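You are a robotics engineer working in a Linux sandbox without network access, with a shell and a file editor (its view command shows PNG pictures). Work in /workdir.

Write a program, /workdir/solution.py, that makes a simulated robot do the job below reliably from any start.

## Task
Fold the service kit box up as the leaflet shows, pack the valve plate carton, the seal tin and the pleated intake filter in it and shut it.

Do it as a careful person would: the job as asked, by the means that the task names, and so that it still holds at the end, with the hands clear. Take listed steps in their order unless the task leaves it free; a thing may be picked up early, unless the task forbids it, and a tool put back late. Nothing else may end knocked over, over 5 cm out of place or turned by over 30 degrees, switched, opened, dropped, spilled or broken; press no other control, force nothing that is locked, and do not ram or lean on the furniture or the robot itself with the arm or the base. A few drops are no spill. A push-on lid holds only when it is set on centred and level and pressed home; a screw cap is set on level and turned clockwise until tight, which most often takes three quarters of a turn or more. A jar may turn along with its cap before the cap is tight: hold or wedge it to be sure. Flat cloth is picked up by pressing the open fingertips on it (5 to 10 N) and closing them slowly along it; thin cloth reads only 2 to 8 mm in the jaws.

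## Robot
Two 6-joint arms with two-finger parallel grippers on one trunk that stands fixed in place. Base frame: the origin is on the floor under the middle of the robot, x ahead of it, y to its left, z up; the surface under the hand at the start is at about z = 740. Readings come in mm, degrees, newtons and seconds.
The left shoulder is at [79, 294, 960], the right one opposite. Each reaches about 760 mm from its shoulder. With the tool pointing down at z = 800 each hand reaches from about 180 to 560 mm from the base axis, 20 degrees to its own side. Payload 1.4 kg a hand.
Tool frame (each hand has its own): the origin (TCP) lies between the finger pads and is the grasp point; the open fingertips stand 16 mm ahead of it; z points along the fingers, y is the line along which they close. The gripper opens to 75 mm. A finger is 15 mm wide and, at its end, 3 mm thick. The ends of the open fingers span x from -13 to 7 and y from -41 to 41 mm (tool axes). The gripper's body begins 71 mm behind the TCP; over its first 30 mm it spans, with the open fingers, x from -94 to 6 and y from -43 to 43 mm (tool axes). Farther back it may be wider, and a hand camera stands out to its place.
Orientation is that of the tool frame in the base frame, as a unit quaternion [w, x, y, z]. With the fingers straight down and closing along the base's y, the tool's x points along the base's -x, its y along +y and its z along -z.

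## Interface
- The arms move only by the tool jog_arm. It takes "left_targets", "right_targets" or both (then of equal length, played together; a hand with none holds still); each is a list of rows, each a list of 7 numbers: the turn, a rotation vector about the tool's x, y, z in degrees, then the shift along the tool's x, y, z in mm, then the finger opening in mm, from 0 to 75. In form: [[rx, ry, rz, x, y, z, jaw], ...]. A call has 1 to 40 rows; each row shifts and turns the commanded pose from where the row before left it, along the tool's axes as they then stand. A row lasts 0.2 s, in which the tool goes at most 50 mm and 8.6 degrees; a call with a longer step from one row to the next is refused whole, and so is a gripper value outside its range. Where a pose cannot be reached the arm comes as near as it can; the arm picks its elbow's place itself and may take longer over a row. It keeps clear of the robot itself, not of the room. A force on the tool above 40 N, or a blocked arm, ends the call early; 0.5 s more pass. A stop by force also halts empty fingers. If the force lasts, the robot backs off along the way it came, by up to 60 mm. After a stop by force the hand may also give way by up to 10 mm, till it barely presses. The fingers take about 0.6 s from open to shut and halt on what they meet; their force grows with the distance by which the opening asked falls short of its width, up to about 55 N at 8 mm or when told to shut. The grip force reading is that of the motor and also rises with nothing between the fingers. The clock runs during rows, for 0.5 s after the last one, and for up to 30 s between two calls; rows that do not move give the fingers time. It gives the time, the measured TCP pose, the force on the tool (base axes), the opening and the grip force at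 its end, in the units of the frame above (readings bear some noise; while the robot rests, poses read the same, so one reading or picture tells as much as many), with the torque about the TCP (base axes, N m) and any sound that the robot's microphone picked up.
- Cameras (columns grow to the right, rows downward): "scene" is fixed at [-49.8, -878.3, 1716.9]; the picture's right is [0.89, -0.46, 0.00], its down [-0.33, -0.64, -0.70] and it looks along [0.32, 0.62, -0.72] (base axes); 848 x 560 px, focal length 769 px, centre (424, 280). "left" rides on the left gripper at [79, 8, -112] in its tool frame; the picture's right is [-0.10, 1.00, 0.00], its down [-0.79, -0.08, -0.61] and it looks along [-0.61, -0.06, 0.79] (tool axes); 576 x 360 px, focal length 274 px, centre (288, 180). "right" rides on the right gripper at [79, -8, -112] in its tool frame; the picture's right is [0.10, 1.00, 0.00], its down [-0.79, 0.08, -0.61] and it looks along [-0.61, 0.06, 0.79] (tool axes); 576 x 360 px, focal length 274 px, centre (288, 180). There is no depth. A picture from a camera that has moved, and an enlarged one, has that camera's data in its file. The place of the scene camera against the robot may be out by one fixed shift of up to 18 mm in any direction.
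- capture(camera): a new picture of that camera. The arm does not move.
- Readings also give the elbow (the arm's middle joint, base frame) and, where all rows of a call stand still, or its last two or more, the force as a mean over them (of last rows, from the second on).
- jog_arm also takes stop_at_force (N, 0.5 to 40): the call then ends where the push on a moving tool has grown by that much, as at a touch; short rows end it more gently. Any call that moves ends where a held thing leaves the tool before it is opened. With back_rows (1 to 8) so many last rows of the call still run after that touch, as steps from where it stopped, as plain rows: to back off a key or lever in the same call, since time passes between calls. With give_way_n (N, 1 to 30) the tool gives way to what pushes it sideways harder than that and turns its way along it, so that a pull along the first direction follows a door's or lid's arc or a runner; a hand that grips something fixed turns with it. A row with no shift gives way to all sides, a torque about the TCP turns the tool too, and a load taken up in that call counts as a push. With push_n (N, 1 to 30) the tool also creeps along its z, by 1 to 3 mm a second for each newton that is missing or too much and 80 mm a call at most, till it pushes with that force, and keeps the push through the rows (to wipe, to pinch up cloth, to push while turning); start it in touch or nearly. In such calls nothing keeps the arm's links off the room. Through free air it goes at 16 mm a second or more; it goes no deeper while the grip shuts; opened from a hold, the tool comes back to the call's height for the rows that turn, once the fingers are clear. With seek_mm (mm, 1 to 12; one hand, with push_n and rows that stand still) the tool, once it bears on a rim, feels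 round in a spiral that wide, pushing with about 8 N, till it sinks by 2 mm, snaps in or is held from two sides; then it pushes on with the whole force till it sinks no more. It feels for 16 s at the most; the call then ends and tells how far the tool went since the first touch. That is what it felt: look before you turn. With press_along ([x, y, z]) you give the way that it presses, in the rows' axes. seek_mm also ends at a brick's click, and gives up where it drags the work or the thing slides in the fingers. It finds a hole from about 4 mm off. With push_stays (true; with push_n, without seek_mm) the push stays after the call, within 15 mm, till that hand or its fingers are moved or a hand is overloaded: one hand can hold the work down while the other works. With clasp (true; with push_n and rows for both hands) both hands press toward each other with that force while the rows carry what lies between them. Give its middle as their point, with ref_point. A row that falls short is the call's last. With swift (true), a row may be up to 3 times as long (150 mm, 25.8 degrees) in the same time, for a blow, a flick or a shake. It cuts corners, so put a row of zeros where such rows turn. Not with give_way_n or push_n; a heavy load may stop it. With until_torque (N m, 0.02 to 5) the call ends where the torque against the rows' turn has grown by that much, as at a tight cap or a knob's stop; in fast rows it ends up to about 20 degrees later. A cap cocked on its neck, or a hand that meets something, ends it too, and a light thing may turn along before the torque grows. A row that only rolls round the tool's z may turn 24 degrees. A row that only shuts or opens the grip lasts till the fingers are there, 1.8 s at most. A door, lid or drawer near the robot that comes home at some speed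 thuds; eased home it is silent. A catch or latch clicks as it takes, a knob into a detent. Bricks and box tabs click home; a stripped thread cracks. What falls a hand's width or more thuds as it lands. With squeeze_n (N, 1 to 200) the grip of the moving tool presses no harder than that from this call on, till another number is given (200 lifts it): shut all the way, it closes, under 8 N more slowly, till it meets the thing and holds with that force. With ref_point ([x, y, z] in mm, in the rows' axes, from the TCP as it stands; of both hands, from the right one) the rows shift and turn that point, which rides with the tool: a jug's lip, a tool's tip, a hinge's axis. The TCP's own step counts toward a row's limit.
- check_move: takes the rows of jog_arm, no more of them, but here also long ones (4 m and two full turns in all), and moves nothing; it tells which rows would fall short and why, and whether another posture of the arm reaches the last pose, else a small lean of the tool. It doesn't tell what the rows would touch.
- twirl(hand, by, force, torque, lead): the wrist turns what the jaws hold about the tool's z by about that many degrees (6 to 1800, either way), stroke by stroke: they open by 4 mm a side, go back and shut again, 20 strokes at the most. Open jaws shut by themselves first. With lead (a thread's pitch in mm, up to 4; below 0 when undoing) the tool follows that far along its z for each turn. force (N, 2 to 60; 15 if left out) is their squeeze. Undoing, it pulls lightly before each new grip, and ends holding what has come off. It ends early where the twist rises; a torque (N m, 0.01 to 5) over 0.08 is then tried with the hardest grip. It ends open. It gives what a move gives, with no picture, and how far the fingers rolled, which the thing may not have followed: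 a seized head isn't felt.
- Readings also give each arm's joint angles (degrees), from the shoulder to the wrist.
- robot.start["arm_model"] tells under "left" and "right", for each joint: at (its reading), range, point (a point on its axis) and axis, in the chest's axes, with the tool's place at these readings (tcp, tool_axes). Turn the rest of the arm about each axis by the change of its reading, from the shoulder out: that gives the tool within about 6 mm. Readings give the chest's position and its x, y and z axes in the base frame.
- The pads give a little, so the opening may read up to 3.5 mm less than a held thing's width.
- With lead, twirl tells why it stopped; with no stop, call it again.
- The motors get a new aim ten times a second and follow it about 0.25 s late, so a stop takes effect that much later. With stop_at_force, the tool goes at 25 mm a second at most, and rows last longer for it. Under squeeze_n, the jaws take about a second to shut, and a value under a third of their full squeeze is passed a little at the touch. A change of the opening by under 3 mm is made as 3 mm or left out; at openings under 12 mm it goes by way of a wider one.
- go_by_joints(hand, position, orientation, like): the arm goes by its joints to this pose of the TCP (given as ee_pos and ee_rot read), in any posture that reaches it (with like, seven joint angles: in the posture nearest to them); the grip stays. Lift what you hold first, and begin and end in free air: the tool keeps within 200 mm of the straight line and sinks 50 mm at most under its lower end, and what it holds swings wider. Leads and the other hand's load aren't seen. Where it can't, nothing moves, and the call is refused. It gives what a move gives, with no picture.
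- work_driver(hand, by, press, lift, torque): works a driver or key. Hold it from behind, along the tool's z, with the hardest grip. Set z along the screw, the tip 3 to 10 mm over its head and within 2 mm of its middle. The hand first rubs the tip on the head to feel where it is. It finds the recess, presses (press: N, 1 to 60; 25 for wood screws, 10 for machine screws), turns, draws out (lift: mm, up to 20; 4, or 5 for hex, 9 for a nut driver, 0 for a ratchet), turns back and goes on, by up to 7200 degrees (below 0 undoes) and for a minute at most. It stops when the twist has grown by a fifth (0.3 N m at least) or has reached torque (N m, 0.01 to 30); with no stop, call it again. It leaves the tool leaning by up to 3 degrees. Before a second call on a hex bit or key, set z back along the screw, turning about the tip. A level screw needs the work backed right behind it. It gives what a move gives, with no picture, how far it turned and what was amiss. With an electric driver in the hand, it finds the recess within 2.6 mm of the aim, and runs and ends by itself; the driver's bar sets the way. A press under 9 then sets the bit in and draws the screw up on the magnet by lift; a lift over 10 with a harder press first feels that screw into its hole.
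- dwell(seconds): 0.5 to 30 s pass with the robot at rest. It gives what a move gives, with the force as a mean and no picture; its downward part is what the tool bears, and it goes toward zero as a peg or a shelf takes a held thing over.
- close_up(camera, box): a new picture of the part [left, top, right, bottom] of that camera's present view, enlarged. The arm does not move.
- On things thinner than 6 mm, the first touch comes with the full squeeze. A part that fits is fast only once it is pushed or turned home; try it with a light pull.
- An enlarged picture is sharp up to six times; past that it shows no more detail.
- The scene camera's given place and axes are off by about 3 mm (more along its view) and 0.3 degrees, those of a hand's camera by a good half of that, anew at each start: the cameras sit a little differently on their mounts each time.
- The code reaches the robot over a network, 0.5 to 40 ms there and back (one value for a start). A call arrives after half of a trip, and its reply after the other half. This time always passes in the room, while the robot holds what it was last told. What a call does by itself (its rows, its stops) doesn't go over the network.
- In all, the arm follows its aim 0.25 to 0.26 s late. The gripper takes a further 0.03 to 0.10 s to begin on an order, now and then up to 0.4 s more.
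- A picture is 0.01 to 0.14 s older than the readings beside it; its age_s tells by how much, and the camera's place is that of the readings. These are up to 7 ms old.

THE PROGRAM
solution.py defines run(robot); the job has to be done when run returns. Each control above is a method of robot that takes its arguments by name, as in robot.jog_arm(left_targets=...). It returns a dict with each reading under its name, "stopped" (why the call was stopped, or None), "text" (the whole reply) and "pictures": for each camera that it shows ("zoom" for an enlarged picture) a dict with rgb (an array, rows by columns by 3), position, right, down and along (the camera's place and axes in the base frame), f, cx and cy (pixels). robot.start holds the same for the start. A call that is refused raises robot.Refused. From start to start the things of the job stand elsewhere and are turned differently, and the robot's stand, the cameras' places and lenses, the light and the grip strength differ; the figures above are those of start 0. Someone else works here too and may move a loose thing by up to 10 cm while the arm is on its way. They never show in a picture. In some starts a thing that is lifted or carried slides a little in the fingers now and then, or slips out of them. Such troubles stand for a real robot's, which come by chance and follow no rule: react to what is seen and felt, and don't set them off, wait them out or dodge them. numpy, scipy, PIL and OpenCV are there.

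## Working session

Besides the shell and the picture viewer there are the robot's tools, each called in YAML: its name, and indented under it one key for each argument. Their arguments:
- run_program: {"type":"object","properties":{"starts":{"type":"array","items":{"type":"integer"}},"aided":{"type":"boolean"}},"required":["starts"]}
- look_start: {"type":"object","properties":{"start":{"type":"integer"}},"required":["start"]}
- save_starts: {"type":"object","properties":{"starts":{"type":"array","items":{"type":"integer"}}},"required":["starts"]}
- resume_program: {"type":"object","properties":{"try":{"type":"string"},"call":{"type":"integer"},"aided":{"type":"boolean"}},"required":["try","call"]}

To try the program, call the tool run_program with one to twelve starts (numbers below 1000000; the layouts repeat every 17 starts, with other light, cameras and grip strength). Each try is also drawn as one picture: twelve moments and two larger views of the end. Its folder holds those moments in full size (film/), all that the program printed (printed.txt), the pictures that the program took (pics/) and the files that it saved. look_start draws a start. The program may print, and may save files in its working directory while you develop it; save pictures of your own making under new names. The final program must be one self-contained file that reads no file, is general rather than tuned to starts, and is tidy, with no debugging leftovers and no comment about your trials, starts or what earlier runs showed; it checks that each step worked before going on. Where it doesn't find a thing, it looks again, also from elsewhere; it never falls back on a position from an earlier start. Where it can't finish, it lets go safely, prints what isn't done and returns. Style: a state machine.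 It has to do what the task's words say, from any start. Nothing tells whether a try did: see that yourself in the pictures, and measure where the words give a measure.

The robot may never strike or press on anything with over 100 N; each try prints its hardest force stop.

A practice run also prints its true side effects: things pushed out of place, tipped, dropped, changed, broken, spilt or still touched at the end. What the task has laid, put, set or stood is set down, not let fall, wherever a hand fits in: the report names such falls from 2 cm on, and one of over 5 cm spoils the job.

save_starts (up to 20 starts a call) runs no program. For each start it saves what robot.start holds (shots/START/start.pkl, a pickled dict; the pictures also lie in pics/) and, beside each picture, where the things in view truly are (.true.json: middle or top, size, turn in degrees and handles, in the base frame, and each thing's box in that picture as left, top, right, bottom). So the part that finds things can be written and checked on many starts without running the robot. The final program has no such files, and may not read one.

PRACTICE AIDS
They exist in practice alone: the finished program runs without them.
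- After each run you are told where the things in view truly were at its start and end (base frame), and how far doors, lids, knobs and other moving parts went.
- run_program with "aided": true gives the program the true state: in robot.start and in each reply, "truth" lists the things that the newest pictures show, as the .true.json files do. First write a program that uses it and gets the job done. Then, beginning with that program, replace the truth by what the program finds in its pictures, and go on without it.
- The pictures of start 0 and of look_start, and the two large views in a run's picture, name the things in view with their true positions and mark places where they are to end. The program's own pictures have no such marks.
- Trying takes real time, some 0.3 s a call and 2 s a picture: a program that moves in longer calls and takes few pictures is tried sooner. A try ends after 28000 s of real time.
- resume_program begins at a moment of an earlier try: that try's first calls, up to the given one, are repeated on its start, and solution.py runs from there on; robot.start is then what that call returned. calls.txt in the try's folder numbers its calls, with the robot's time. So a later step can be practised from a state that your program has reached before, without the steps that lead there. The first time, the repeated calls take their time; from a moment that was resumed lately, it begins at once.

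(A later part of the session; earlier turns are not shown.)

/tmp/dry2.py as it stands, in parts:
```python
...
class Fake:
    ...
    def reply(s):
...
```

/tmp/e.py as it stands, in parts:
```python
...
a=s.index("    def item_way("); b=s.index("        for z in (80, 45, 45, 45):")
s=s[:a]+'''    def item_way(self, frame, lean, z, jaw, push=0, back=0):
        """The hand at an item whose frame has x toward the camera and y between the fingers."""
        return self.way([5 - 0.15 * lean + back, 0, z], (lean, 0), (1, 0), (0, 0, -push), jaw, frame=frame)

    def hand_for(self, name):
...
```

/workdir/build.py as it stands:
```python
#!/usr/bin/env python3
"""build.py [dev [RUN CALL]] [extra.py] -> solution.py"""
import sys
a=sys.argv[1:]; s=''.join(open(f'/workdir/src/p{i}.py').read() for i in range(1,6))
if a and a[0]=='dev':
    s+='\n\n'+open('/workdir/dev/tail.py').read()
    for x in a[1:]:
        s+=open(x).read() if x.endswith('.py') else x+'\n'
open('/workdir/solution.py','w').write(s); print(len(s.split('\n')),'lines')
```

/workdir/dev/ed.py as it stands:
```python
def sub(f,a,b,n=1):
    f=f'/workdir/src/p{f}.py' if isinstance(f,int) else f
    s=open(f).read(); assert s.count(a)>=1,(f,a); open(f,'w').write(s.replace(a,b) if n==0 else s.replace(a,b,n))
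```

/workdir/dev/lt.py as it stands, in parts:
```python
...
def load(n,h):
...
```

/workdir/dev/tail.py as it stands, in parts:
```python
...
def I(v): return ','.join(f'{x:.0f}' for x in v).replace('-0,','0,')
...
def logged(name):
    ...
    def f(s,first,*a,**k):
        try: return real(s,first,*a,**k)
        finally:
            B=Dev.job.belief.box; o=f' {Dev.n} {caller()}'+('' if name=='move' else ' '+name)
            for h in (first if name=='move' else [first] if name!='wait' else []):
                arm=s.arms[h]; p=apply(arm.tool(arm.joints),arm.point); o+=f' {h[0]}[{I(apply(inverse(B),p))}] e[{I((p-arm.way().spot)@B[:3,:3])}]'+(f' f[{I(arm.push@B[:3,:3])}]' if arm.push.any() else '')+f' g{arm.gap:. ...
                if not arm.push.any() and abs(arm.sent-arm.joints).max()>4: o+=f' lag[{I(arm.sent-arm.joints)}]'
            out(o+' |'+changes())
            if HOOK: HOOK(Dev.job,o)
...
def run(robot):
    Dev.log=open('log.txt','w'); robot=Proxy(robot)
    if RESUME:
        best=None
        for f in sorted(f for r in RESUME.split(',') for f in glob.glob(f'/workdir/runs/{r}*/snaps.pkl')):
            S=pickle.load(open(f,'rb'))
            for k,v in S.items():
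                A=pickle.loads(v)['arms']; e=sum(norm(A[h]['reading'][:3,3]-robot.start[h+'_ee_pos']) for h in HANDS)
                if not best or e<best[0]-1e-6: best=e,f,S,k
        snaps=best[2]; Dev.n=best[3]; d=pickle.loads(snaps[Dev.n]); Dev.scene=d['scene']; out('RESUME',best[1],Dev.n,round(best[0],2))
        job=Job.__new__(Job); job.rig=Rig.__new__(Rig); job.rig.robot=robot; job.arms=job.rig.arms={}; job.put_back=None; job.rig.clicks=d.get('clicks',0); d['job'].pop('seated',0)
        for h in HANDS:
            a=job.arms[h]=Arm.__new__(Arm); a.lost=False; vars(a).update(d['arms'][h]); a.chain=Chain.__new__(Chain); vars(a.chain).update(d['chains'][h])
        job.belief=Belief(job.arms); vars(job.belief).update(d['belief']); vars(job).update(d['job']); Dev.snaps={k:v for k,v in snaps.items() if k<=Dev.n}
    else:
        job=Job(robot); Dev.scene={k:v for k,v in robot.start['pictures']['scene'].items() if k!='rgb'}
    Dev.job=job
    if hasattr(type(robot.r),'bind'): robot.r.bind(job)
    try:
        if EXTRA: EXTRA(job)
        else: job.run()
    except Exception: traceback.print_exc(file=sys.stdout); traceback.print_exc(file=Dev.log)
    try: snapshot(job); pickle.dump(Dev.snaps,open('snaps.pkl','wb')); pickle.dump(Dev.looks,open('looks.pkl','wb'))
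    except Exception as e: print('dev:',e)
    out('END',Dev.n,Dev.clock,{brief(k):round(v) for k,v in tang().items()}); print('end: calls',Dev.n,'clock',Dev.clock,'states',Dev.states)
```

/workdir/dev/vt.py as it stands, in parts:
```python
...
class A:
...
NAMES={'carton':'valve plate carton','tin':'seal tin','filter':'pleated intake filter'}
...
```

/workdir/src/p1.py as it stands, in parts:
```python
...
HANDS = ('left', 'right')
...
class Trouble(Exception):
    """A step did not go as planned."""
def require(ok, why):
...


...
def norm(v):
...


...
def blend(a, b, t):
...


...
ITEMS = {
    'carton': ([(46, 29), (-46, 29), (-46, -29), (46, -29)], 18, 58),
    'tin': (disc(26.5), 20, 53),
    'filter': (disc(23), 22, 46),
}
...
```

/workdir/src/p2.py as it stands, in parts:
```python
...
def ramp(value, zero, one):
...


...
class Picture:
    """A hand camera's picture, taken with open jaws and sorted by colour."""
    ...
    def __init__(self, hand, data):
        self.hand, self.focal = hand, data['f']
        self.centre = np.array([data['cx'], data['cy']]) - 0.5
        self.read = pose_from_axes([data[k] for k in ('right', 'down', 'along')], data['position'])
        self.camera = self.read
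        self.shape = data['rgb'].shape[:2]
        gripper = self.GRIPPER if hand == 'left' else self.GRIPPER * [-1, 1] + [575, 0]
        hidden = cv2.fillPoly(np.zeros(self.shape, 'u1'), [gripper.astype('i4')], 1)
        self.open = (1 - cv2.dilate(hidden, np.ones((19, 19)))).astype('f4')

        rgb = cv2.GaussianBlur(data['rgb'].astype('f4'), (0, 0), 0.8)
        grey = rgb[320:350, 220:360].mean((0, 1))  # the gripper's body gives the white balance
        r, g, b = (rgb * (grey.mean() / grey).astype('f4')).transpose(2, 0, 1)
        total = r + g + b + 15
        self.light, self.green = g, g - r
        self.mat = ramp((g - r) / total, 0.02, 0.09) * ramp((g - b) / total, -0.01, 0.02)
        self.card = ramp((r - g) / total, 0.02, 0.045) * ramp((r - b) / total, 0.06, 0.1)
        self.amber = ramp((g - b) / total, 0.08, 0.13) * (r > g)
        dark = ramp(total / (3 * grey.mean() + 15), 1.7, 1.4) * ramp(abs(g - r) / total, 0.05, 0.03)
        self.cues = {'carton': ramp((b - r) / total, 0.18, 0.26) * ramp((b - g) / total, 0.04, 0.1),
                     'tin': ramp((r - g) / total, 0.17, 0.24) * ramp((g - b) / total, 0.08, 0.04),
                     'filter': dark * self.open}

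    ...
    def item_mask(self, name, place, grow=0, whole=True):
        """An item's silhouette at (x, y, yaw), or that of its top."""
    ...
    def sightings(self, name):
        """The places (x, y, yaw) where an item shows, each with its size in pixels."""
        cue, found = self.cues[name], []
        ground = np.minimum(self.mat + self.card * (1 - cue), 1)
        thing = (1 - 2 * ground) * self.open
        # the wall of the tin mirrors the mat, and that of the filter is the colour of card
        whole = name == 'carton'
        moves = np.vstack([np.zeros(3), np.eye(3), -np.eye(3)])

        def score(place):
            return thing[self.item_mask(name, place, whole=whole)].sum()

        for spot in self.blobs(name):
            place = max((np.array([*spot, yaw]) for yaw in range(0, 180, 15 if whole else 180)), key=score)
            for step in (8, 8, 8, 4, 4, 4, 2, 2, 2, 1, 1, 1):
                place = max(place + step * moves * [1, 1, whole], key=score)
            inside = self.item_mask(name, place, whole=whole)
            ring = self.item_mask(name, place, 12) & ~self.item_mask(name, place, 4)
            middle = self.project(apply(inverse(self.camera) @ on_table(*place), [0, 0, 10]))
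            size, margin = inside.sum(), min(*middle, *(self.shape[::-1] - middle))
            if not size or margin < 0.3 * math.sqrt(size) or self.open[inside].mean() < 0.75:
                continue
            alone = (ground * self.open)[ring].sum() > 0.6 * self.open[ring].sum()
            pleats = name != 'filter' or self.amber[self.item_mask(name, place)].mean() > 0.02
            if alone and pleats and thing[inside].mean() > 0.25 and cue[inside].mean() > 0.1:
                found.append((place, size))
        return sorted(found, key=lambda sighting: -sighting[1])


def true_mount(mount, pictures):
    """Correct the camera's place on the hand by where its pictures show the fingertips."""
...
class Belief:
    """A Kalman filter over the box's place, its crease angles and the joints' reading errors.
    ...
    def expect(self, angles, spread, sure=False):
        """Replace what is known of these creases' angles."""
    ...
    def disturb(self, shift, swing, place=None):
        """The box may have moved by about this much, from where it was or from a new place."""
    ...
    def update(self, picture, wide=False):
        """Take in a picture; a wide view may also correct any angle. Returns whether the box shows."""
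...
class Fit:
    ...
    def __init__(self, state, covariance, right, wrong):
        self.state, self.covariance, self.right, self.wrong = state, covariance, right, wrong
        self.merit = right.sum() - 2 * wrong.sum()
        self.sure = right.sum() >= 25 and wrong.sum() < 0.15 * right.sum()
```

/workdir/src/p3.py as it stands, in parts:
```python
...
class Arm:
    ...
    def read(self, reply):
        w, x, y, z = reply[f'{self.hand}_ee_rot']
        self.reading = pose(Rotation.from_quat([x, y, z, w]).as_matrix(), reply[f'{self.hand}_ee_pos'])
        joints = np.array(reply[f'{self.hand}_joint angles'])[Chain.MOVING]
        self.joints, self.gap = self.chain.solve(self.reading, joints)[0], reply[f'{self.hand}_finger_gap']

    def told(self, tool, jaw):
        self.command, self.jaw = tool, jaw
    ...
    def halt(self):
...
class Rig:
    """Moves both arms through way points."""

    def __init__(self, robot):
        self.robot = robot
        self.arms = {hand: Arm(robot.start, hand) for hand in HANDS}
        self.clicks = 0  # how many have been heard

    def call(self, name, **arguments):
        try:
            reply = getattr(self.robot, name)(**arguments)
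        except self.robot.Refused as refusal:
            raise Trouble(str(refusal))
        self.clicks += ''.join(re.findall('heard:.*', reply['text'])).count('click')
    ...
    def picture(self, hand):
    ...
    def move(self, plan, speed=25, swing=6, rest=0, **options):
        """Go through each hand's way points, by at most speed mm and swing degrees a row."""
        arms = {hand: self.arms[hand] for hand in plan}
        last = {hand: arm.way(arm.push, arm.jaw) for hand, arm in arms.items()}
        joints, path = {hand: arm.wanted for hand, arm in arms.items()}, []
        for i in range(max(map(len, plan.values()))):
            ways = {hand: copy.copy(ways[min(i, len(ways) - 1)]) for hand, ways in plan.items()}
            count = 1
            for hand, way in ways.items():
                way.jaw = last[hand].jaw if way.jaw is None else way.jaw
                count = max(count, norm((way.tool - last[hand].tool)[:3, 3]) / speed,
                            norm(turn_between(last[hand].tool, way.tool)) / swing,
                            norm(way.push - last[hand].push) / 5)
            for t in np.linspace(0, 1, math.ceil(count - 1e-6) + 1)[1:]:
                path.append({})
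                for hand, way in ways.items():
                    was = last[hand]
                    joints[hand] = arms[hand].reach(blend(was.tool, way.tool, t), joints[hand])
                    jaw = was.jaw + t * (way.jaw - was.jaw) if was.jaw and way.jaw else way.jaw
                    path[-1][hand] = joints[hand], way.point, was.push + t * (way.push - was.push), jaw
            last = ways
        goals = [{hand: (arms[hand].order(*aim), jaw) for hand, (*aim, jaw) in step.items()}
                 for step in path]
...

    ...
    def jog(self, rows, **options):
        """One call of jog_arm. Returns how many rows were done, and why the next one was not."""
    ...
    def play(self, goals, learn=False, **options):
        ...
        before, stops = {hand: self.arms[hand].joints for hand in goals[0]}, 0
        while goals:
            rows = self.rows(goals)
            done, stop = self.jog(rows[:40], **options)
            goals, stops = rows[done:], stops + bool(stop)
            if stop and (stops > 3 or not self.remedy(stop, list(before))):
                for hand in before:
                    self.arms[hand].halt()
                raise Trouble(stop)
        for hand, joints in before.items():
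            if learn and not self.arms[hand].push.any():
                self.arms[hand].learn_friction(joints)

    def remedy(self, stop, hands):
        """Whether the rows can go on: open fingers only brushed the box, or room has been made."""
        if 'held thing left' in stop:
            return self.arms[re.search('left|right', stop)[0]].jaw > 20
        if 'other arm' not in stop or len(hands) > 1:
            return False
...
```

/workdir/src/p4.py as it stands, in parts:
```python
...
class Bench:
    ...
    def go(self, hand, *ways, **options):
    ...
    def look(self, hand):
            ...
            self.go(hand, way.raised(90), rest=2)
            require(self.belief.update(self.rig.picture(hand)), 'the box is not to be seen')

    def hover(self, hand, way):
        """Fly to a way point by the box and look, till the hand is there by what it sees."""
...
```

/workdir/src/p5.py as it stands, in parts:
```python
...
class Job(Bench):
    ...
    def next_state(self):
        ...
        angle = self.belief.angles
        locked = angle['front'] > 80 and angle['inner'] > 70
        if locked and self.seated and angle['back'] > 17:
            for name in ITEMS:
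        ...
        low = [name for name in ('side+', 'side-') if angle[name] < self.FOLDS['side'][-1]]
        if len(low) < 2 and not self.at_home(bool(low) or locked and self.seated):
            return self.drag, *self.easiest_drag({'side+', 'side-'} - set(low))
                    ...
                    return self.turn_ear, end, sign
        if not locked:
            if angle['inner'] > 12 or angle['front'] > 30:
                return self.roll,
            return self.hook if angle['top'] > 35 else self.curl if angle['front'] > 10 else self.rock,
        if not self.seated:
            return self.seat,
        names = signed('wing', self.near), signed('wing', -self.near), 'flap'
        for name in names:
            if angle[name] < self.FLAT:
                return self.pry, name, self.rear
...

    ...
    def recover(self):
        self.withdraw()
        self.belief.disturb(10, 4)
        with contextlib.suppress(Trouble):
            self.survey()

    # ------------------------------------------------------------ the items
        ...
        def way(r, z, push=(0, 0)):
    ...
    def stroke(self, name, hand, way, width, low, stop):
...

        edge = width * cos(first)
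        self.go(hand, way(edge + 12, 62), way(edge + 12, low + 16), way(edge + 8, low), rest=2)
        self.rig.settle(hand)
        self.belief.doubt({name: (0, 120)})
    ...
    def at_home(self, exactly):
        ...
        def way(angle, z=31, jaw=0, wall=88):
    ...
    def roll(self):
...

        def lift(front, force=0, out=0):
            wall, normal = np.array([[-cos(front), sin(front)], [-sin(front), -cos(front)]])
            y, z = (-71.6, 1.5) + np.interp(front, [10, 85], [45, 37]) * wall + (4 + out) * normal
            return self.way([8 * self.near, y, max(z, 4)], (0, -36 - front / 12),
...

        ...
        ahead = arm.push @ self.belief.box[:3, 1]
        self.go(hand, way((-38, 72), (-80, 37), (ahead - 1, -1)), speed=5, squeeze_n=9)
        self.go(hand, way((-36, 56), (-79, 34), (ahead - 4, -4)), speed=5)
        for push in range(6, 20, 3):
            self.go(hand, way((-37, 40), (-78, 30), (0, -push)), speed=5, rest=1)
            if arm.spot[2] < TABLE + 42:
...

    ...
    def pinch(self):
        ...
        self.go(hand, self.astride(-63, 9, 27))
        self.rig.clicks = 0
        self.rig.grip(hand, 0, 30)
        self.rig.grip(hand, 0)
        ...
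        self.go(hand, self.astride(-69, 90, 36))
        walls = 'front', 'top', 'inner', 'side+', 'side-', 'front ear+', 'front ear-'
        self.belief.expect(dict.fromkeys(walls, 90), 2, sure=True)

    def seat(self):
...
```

```bash
cd /workdir && cp -r src bak/src_095 && python - <<'EOF'
exec(open('dev/ed.py').read())
sub(2,"""'tin': ramp((r - g) / total, 0.17, 0.24) * ramp((g - b) / total, 0.08, 0.04),""","""'tin': ramp((r - g) / total, 0.11, 0.17) * ramp((g - b) / total, 0.07, 0.04),""")
sub(2,"thing[inside].mean() > 0.25 and cue[inside].mean() > 0.1:","thing[inside].mean() > 0.25 and cue[inside].mean() > 0.06:")
sub(2,"wrong.sum() < 0.15 * right.sum()","wrong.sum() < 0.18 * right.sum()")
sub(4,"""            require(self.belief.update(self.rig.picture(hand)), 'the box is not to be seen')
""","""            require(self.belief.update(self.rig.picture(hand)), 'the box is not to be seen')
            self.go(hand, way, rest=2)
""")
sub(3,"""reply[f'{self.hand}_finger_gap']
""","""reply[f'{self.hand}_finger_gap']
        self.force = norm(reply[f'{self.hand}_force'])
""")
sub(3,"""                way.jaw = last[hand].jaw if way.jaw is None else way.jaw
""","""                way.jaw = last[hand].jaw if way.jaw is None else way.jaw
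                most = max(12, norm(arms[hand].push) + self.FORCE - arms[hand].force)
                way.push = way.push * min(1, most / (norm(way.push) + 1e-6))
""")
sub(3,'''    """Moves both arms through way points."""

''','''    """Moves both arms through way points."""

    FORCE = 34  # pushes are kept to this reading, well short of the one that stops a call

''')
sub(3,'''        while goals:
            rows = self.rows(goals)
            done, stop = self.jog(rows[:40], **options)
            goals, stops = rows[done:], stops + bool(stop)
            if stop and (stops > 3 or not self.remedy(stop, list(before))):
                for hand in before:
                    self.arms[hand].halt()
                raise Trouble(stop)
''','''        while goals:
            rows = self.rows(goals)
            pushing = {hand: (arm.command, arm.jaw) for hand, arm in self.arms.items() if arm.push.any()}
            done, stop = self.jog(rows[:40], **options)
            goals, stops = rows[done:], stops + bool(stop)
            if stop and (stops > 3 or not self.remedy(stop, list(before))):
                for hand in before:
                    self.arms[hand].halt()
                raise Trouble(stop)
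            if stop and pushing and 'other arm' not in stop:
                goals = self.resumed([{**pushing, **row} for row in rows], done, pushing)
''')
sub(3,'''    def remedy(self, stop, hands):
        """Whether the rows can go on: open fingers only brushed the box, or room has been made."""
        if 'held thing left' in stop:
            return self.arms[re.search('left|right', stop)[0]].jaw > 20
''','''    def resumed(self, rows, done, pushing):
        """The rows still to do, led by some that slowly build up the pushes which a stop took off."""
        last = rows[done - 1] if done else {**rows[0], **pushing}
        return [{hand: (blend(self.arms[hand].reading, tool, t), jaw) for hand, (tool, jaw) in last.items()}
                for t in np.linspace(0, 1, 9)[1:]] + rows[done:]

    def remedy(self, stop, hands):
        """Whether the rows can go on: the touch was meant or harmless, or room has been made."""
        if 'held thing left' in stop:
            return self.arms[re.search('left|right', stop)[0]].jaw > 5
        if 'force' in stop or 'blocked' in stop:
            return all(norm(self.arms[hand].push) > 8 for hand in hands)
''')
sub(5,"""        self.rig.clicks = 0
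""","")
sub(5,"""        self.go(hand, way(edge + 12, 62), way(edge + 12, low + 16), way(edge + 8, low), rest=2)
""","""        self.go(hand, way(edge + 12, 62), way(edge + 10, low + 20), rest=2)
        self.go(hand, way(edge + 8, low), speed=5, rest=2)
""")
sub(5,"np.interp(front, [10, 85], [45, 37]) * wall + (4 + out) * normal","np.interp(front, [10, 40, 85], [45, 40, 34]) * wall + 4 * normal")
sub(5,"def lift(front, force=0, out=0):","def lift(front, force=0):")
sub(5,"""way((-38, 72), (-80, 37), (ahead - 1, -1)), speed=5, squeeze_n=9)
        self.go(hand, way((-36, 56), (-79, 34), (ahead - 4, -4)), speed=5)""","""way((-39, 70), (-80, 34), (ahead, -1)), speed=5, squeeze_n=9)
        self.go(hand, way((-38, 56), (-79, 32), (ahead - 3, -4)), speed=5)""")
sub(5,"way((-37, 40), (-78, 30), (0, -push))","way((-38, 40), (-78, 29), (0, -push))")
sub(5,"""        walls = 'front', 'top', 'inner', 'side+', 'side-', 'front ear+', 'front ear-'
        self.belief.expect(dict.fromkeys(walls, 90), 2, sure=True)
""","""        self.expect_locked()

    def expect_locked(self):
        walls = 'front', 'top', 'inner', 'side+', 'side-', 'front ear+', 'front ear-'
        self.belief.expect(dict.fromkeys(walls, 90), 2, sure=True)
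""")
sub(5,"""        self.belief.disturb(10, 4)
        with""","""        self.belief.disturb(10, 4)
        if self.seated:
            self.expect_locked()
        with""")
sub(5,"""        locked = angle['front'] > 80 and angle['inner'] > 70
        if locked and self.seated and angle['back'] > 17:""","""        if self.seated and angle['back'] > 17:""")
sub(5,"""        if len(low) < 2 and not self.at_home(bool(low) or locked and self.seated):""","""        if len(low) < 2 and not self.at_home(bool(low) or self.seated):""")
sub(5,"""        if not locked:
            if angle['inner'] > 12 or angle['front'] > 30:
                return self.roll,
            return self.hook if angle['top'] > 35 else self.curl if angle['front'] > 10 else self.rock,
        if not self.seated:
            return self.seat,
""","""        if not self.seated:
            if angle['inner'] > 12 or angle['front'] > 30:
                return self.seat if angle['front'] > 80 and angle['inner'] > 70 else self.roll,
            return self.hook if angle['top'] > 35 else self.curl if angle['front'] > 10 else self.rock,
""")
s=open('dev/tail.py').read()
s=s.replace("""(f' f[{I(arm.push@B[:3,:3])}]' if arm.push.any()""","""(f' f[{I(arm.push@B[:3,:3])}]'+(f'F{arm.force:.0f}' if norm(arm.push)>9 else '') if arm.push.any()""").replace("a.lost=False;","a.lost=False; a.force=0;")
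open('dev/tail.py','w').write(s)
EOF
cat > dev/ft2.py <<'EOF'
# item sightings on all saved start pictures, camera calibrated by the box
import sys,pickle,glob,json,re
src=open('/workdir/dev/vt.py').read().split("def test")[0]; exec(src)
stat={n:[0,0,0] for n in ITEMS}
for f in sorted(glob.glob('/workdir/shots/*/start.pkl'),key=lambda f:int(f.split('/')[-2])):
    st=int(f.split('/')[-2]); s=pickle.load(open(f,'rb')); arms={h:A(s,h) for h in HANDS}; b=Belief(arms); o=''
    for h in HANDS[::-1]:
        T={t['name']:t for t in json.load(open(f'/workdir/shots/{st}/pics/000_{h}.true.json'))['things']}
        arms[h].lens=true_mount(arms[h].mount,[Picture(h,s['pictures'][h])]); p=Picture(h,s['pictures'][h]); ok=b.update(p)
        if not ok: o+=f' {h}:nobox'
        for n in ITEMS:
            F=p.sightings(n); t=T.get(NAMES[n]); bx=t and t.get('box')
            good=[x for x in F if t and norm(x[0][:2]-t['centre'][:2])<(25 if ok else 70)]
            if len(F)>len(good): o+=f' FALSE {h} {n} {[x[0].round() for x in F]}'; stat[n][2]+=1
            if t and not good:
                m=np.zeros(p.shape,bool); l,u,r,d=map(int,bx); vis=p.open[max(u,0):d,max(l,0):r].mean()
                if vis>0.7 and u>0 and l>0 and r<575: o+=f' MISS {h} {n} {bx} {vis:.2f}'; stat[n][1]+=1
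            elif good: stat[n][0]+=1
    if o: print(st,o)
print(stat)
EOF
python dev/it.py 095_start0 tin 0 20 | grep cand;  python dev/it.py 095_start9 tin 0 20 | grep cand; python dev/ft2.py
```

```text
   cand [266. 306.   0.] [1.848e+03 1.000e+00 1.000e+00 8.000e-01 1.600e-01]
   cand [268. 302.   0.] [1.265e+03 1.000e+00 1.000e+00 8.300e-01 1.600e-01]
   cand [269. 308.   0.] [1.557e+03 1.000e+00 1.000e+00 8.500e-01 1.400e-01]
   cand [233. 223.   0.] [2.04e+03 8.40e-01 1.00e+00 8.40e-01 1.40e-01]
   cand [233. 225.   0.] [1.117e+03 1.000e+00 1.000e+00 8.500e-01 1.200e-01]Traceback (most recent call last):
  File "/workdir/dev/ft2.py", line 16, in <module>
    m=np.zeros(p.shape,bool); l,u,r,d=map(int,bx); vis=p.open[max(u,0):d,max(l,0):r].mean()
                                      ~~~^^^^^^^^
TypeError: 'NoneType' object is not iterable
```

```bash
cd /workdir && python -c "
import json; t=json.load(open('shots/100/pics/000_left.true.json'))['things']; print([x for x in t if 'service' not in x['name']][0])"
```

```text
{'name': 'valve plate carton', 'centre': [340.0, -411.0, 749.0], 'size': [92.0, 58.0, 18.0], 'yaw': -173.0, 'tilt': 0, 'foot_top_z': [740.0, 758.0]}
```

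```bash
cd /workdir && python - <<'EOF'
s=open('dev/ft2.py').read()
s=s.replace("""m=np.zeros(p.shape,bool); l,u,r,d=map(int,bx); vis=p.open[max(u,0):d,max(l,0):r].mean()
                if vis>0.7 and u>0 and l>0 and r<575: o+=f' MISS {h} {n} {bx} {vis:.2f}'; stat[n][1]+=1""","""m=p.item_mask(n,[*t['centre'][:2],t['yaw']]); vis=p.open[m].mean() if m.any() else 0
                if vis>0.75 and not(m[0].any() or m[-1].any() or m[:,0].any() or m[:,-1].any()): o+=f' MISS {h} {n} {t["centre"]} {m.sum()} {vis:.2f}'; stat[n][1]+=1""")
open('dev/ft2.py','w').write(s)
EOF
python dev/ft2.py
```

```text
0  MISS left filter [465.0, 257.0, 751.0] 1136 0.76
1  FALSE left carton [array([ 424., -429.,   97.])] MISS left carton [449.0, -418.0, 749.0] 1852 1.00 FALSE left tin [array([353., 201.,   0.])] MISS left tin [325.0, 203.0, 750.0] 1824 1.00
5  FALSE left filter [array([500., 387.,   0.])] MISS left filter [474.0, 399.0, 751.0] 1408 1.00
6  FALSE right carton [array([ 438., -462.,  110.])] MISS right carton [414.0, -471.0, 749.0] 3592 1.00 MISS right filter [457.0, 211.0, 751.0] 1021 1.00
10  MISS right filter [445.0, 178.0, 751.0] 977 1.00
11  MISS left tin [488.0, 253.0, 750.0] 1419 0.88
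12  FALSE right carton [array([ 446., -407.,   18.])] FALSE right filter [array([476., 319.,   0.])] MISS left filter [435.0, 335.0, 751.0] 1309 0.79
100  FALSE right carton [array([ 307., -417.,    5.])] MISS right carton [340.0, -411.0, 749.0] 3576 1.00 MISS left filter [536.0, 376.0, 751.0] 923 0.88
108  FALSE right carton [array([ 438., -461.,  108.])] MISS right carton [414.0, -471.0, 749.0] 4539 1.00
114  FALSE right tin [array([382., 311.,   0.])] FALSE right filter [array([471., 316.,   0.])] MISS right filter [435.0, 335.0, 751.0] 1089 1.00
115  MISS right carton [510.0, -363.0, 749.0] 3124 0.77
117  FALSE right carton [array([ 305., -414.,    4.])] MISS right carton [340.0, -411.0, 749.0] 4600 1.00
{'carton': [19, 6, 6], 'tin': [32, 2, 2], 'filter': [33, 7, 3]}
```

```bash
cd /workdir && grep -n "force" dev/dry.py | head -5; python build.py dev && timeout 500 python dev/dry.py 0 2>&1 | tail -5
```

```text
1891 lines
  File "<string>", line 700, in read
KeyError: 'left_force'
end: calls 1 clock 1.7 states 1
   []
   
```

```bash
cd /workdir && cat dev/dry.py | cut -c1-220
```

```text
# dry run of solution.py (dev build) on ideal kinematics: dry.py START [dx dy]
import sys,os,json,pickle
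os.makedirs('/tmp/dry',exist_ok=True); os.chdir('/tmp/dry')
exec(open('/workdir/solution.py').read())
class Fake:
    Refused=KeyError
    def __init__(s,st):
        s.start=pickle.load(open(f'/workdir/shots/{st}/start.pkl','rb')); s.t=0; s.warn={}
        s.start['truth']=[t for f in glob.glob(f'/workdir/shots/{st}/pics/*.true.json') for t in json.load(open(f))['things']]
    def bind(s,job): s.g=job; s.T={h:a.command.copy() for h,a in job.arms.items()}; s.q={h:a.joints.copy() for h,a in job.arms.items()}; s.jaw={h:a.jaw for h,a in job.arms.items()}
    def reply(s):
        r={'text':'heard: click'*(9.3 in s.jaw.values()),'stopped':None,'clock':s.t,'pictures':{}}
        for h in HANDS:
            a=s.g.arms[h]; w=a.wanted; T=a.chain.forward(w); x,y,z,k=Rotation.from_matrix(T[:3,:3]).as_quat(); q=np.zeros(7); q[Chain.MOVING]=w
            r.update({h+'_ee_pos':T[:3,3],h+'_ee_rot':[k,x,y,z],h+'_joint angles':q,h+'_finger_gap':s.jaw[h] or 55})
        return r
    def jog_arm(s,left_targets=None,right_targets=None,**kw):
        R={h:r for h,r in zip(HANDS,(left_targets,right_targets)) if r}; worst={}
        for i in range(len(next(iter(R.values())))):
            for h,rows in R.items():
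                r=rows[i]; assert norm(r[:3])<8.6 and norm(r[3:6])<50; s.T[h]=s.T[h]@pose(turn(r[:3]),r[3:6]); s.jaw[h]=r[6]; k=s.g.arms[h].chain; s.q[h],e=k.solve(s.T[h],s.q[h])
                m=np.minimum(s.q[h]-k.low,k.high-s.q[h])
                if m.min()<3: worst[h[0]+f' J{m.argmin()+1}']=1
                if s.q[h][2]<30: worst[h[0]+' J3']=min(round(s.q[h][2]),worst.get(h[0]+' J3',99))
                x,y,z=apply(s.T[h],Arm.BULK[:,:3]).T; c=np.linalg.norm(np.maximum([x-158,abs(y)-436,abs(z-848)-23],0),axis=0)-Arm.BULK[:,3]
                if c.min()<10: worst[h[0]+' plate']=min(round(c.min()),worst.get(h[0]+' plate',99))
            d=min(norm(apply(s.T['left'],[-43.6,0,-a])-apply(s.T['right'],[-43.6,0,-b])) for a in (170,240) for b in (170,240))
            if d<165: worst['guard']=min(round(d),worst.get('guard',999))
            s.t+=.2
        s.t+=.5
        if worst:
            out('   !!',worst)
            for k,v in worst.items(): key=(LAST[0],k); s.warn[key]=min(v,s.warn.get(key,999))
        return s.reply()
    def dwell(s,seconds): s.t+=seconds; return s.reply()
    def capture(s,camera): r=s.reply(); r['pictures'][camera]=s.start['pictures'][camera]; return r
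    def close_up(s,**k): return s.reply()
LAST=['']
def require(ok,why):
    if not ok and ('reach' in why or 'get to' in why): raise Trouble(why)
def upd(s,p,wide=False):
    p.joints=s.arms[p.hand].joints
    if not s.found: t=Dev.truth['service kit box']; s.state[s.PLACE]=*np.add(t['centre'][:2],OFF),t['yaw']; s.found=True
    return True
def sight(s,name):
    t=Dev.truth.get(LONG[name],dict(centre=[350,300],yaw=0)); return [(Dev.job.items.get(name,np.array([*t['centre'][:2],t['yaw']])),100)]
def nx(s,real=Job.next_state):
    st=real(s); LAST[0]=st and ' '.join(map(str,[st[0].__name__,*st[1:]])); s.bare[8:55,:]=s.bare[55:115,:]=True; SEQ.append(LAST[0]); return st
Belief.update=upd; Picture.sightings=sight; true_mount=lambda m,p:m; Job.next_state=nx; Arm.GIVE=0; Arm.learn_friction=lambda s,b:None
OFF=[float(x) for x in sys.argv[2:4]] or [0,0]
for st in sys.argv[1].split(','):
    Dev.n=0; Dev.truth={}; Dev.shown={}; Dev.states=0; SEQ=[]; f=Fake(st); print('==',st,end=' '); run(f)
    print('  ',[x for x in SEQ if x and re.match('move|drag|pry side',x)]); print('  ',' ; '.join(f'{a}: {b} {v}' for (a,b),v in f.warn.items()))
```

```bash
cd /workdir && sed -i "s/h+'_joint angles':q,/h+'_joint angles':q,h+'_force':a.push,/" dev/dry.py && timeout 500 python dev/dry.py 0 2>&1 | tail -5
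```

```text
== 0 end: calls 468 clock 716.2000000000188 states 27
   ['move_aside filter', 'pry side- right', 'drag side- right', 'pry side+ right']
   shut: r J4 1
```

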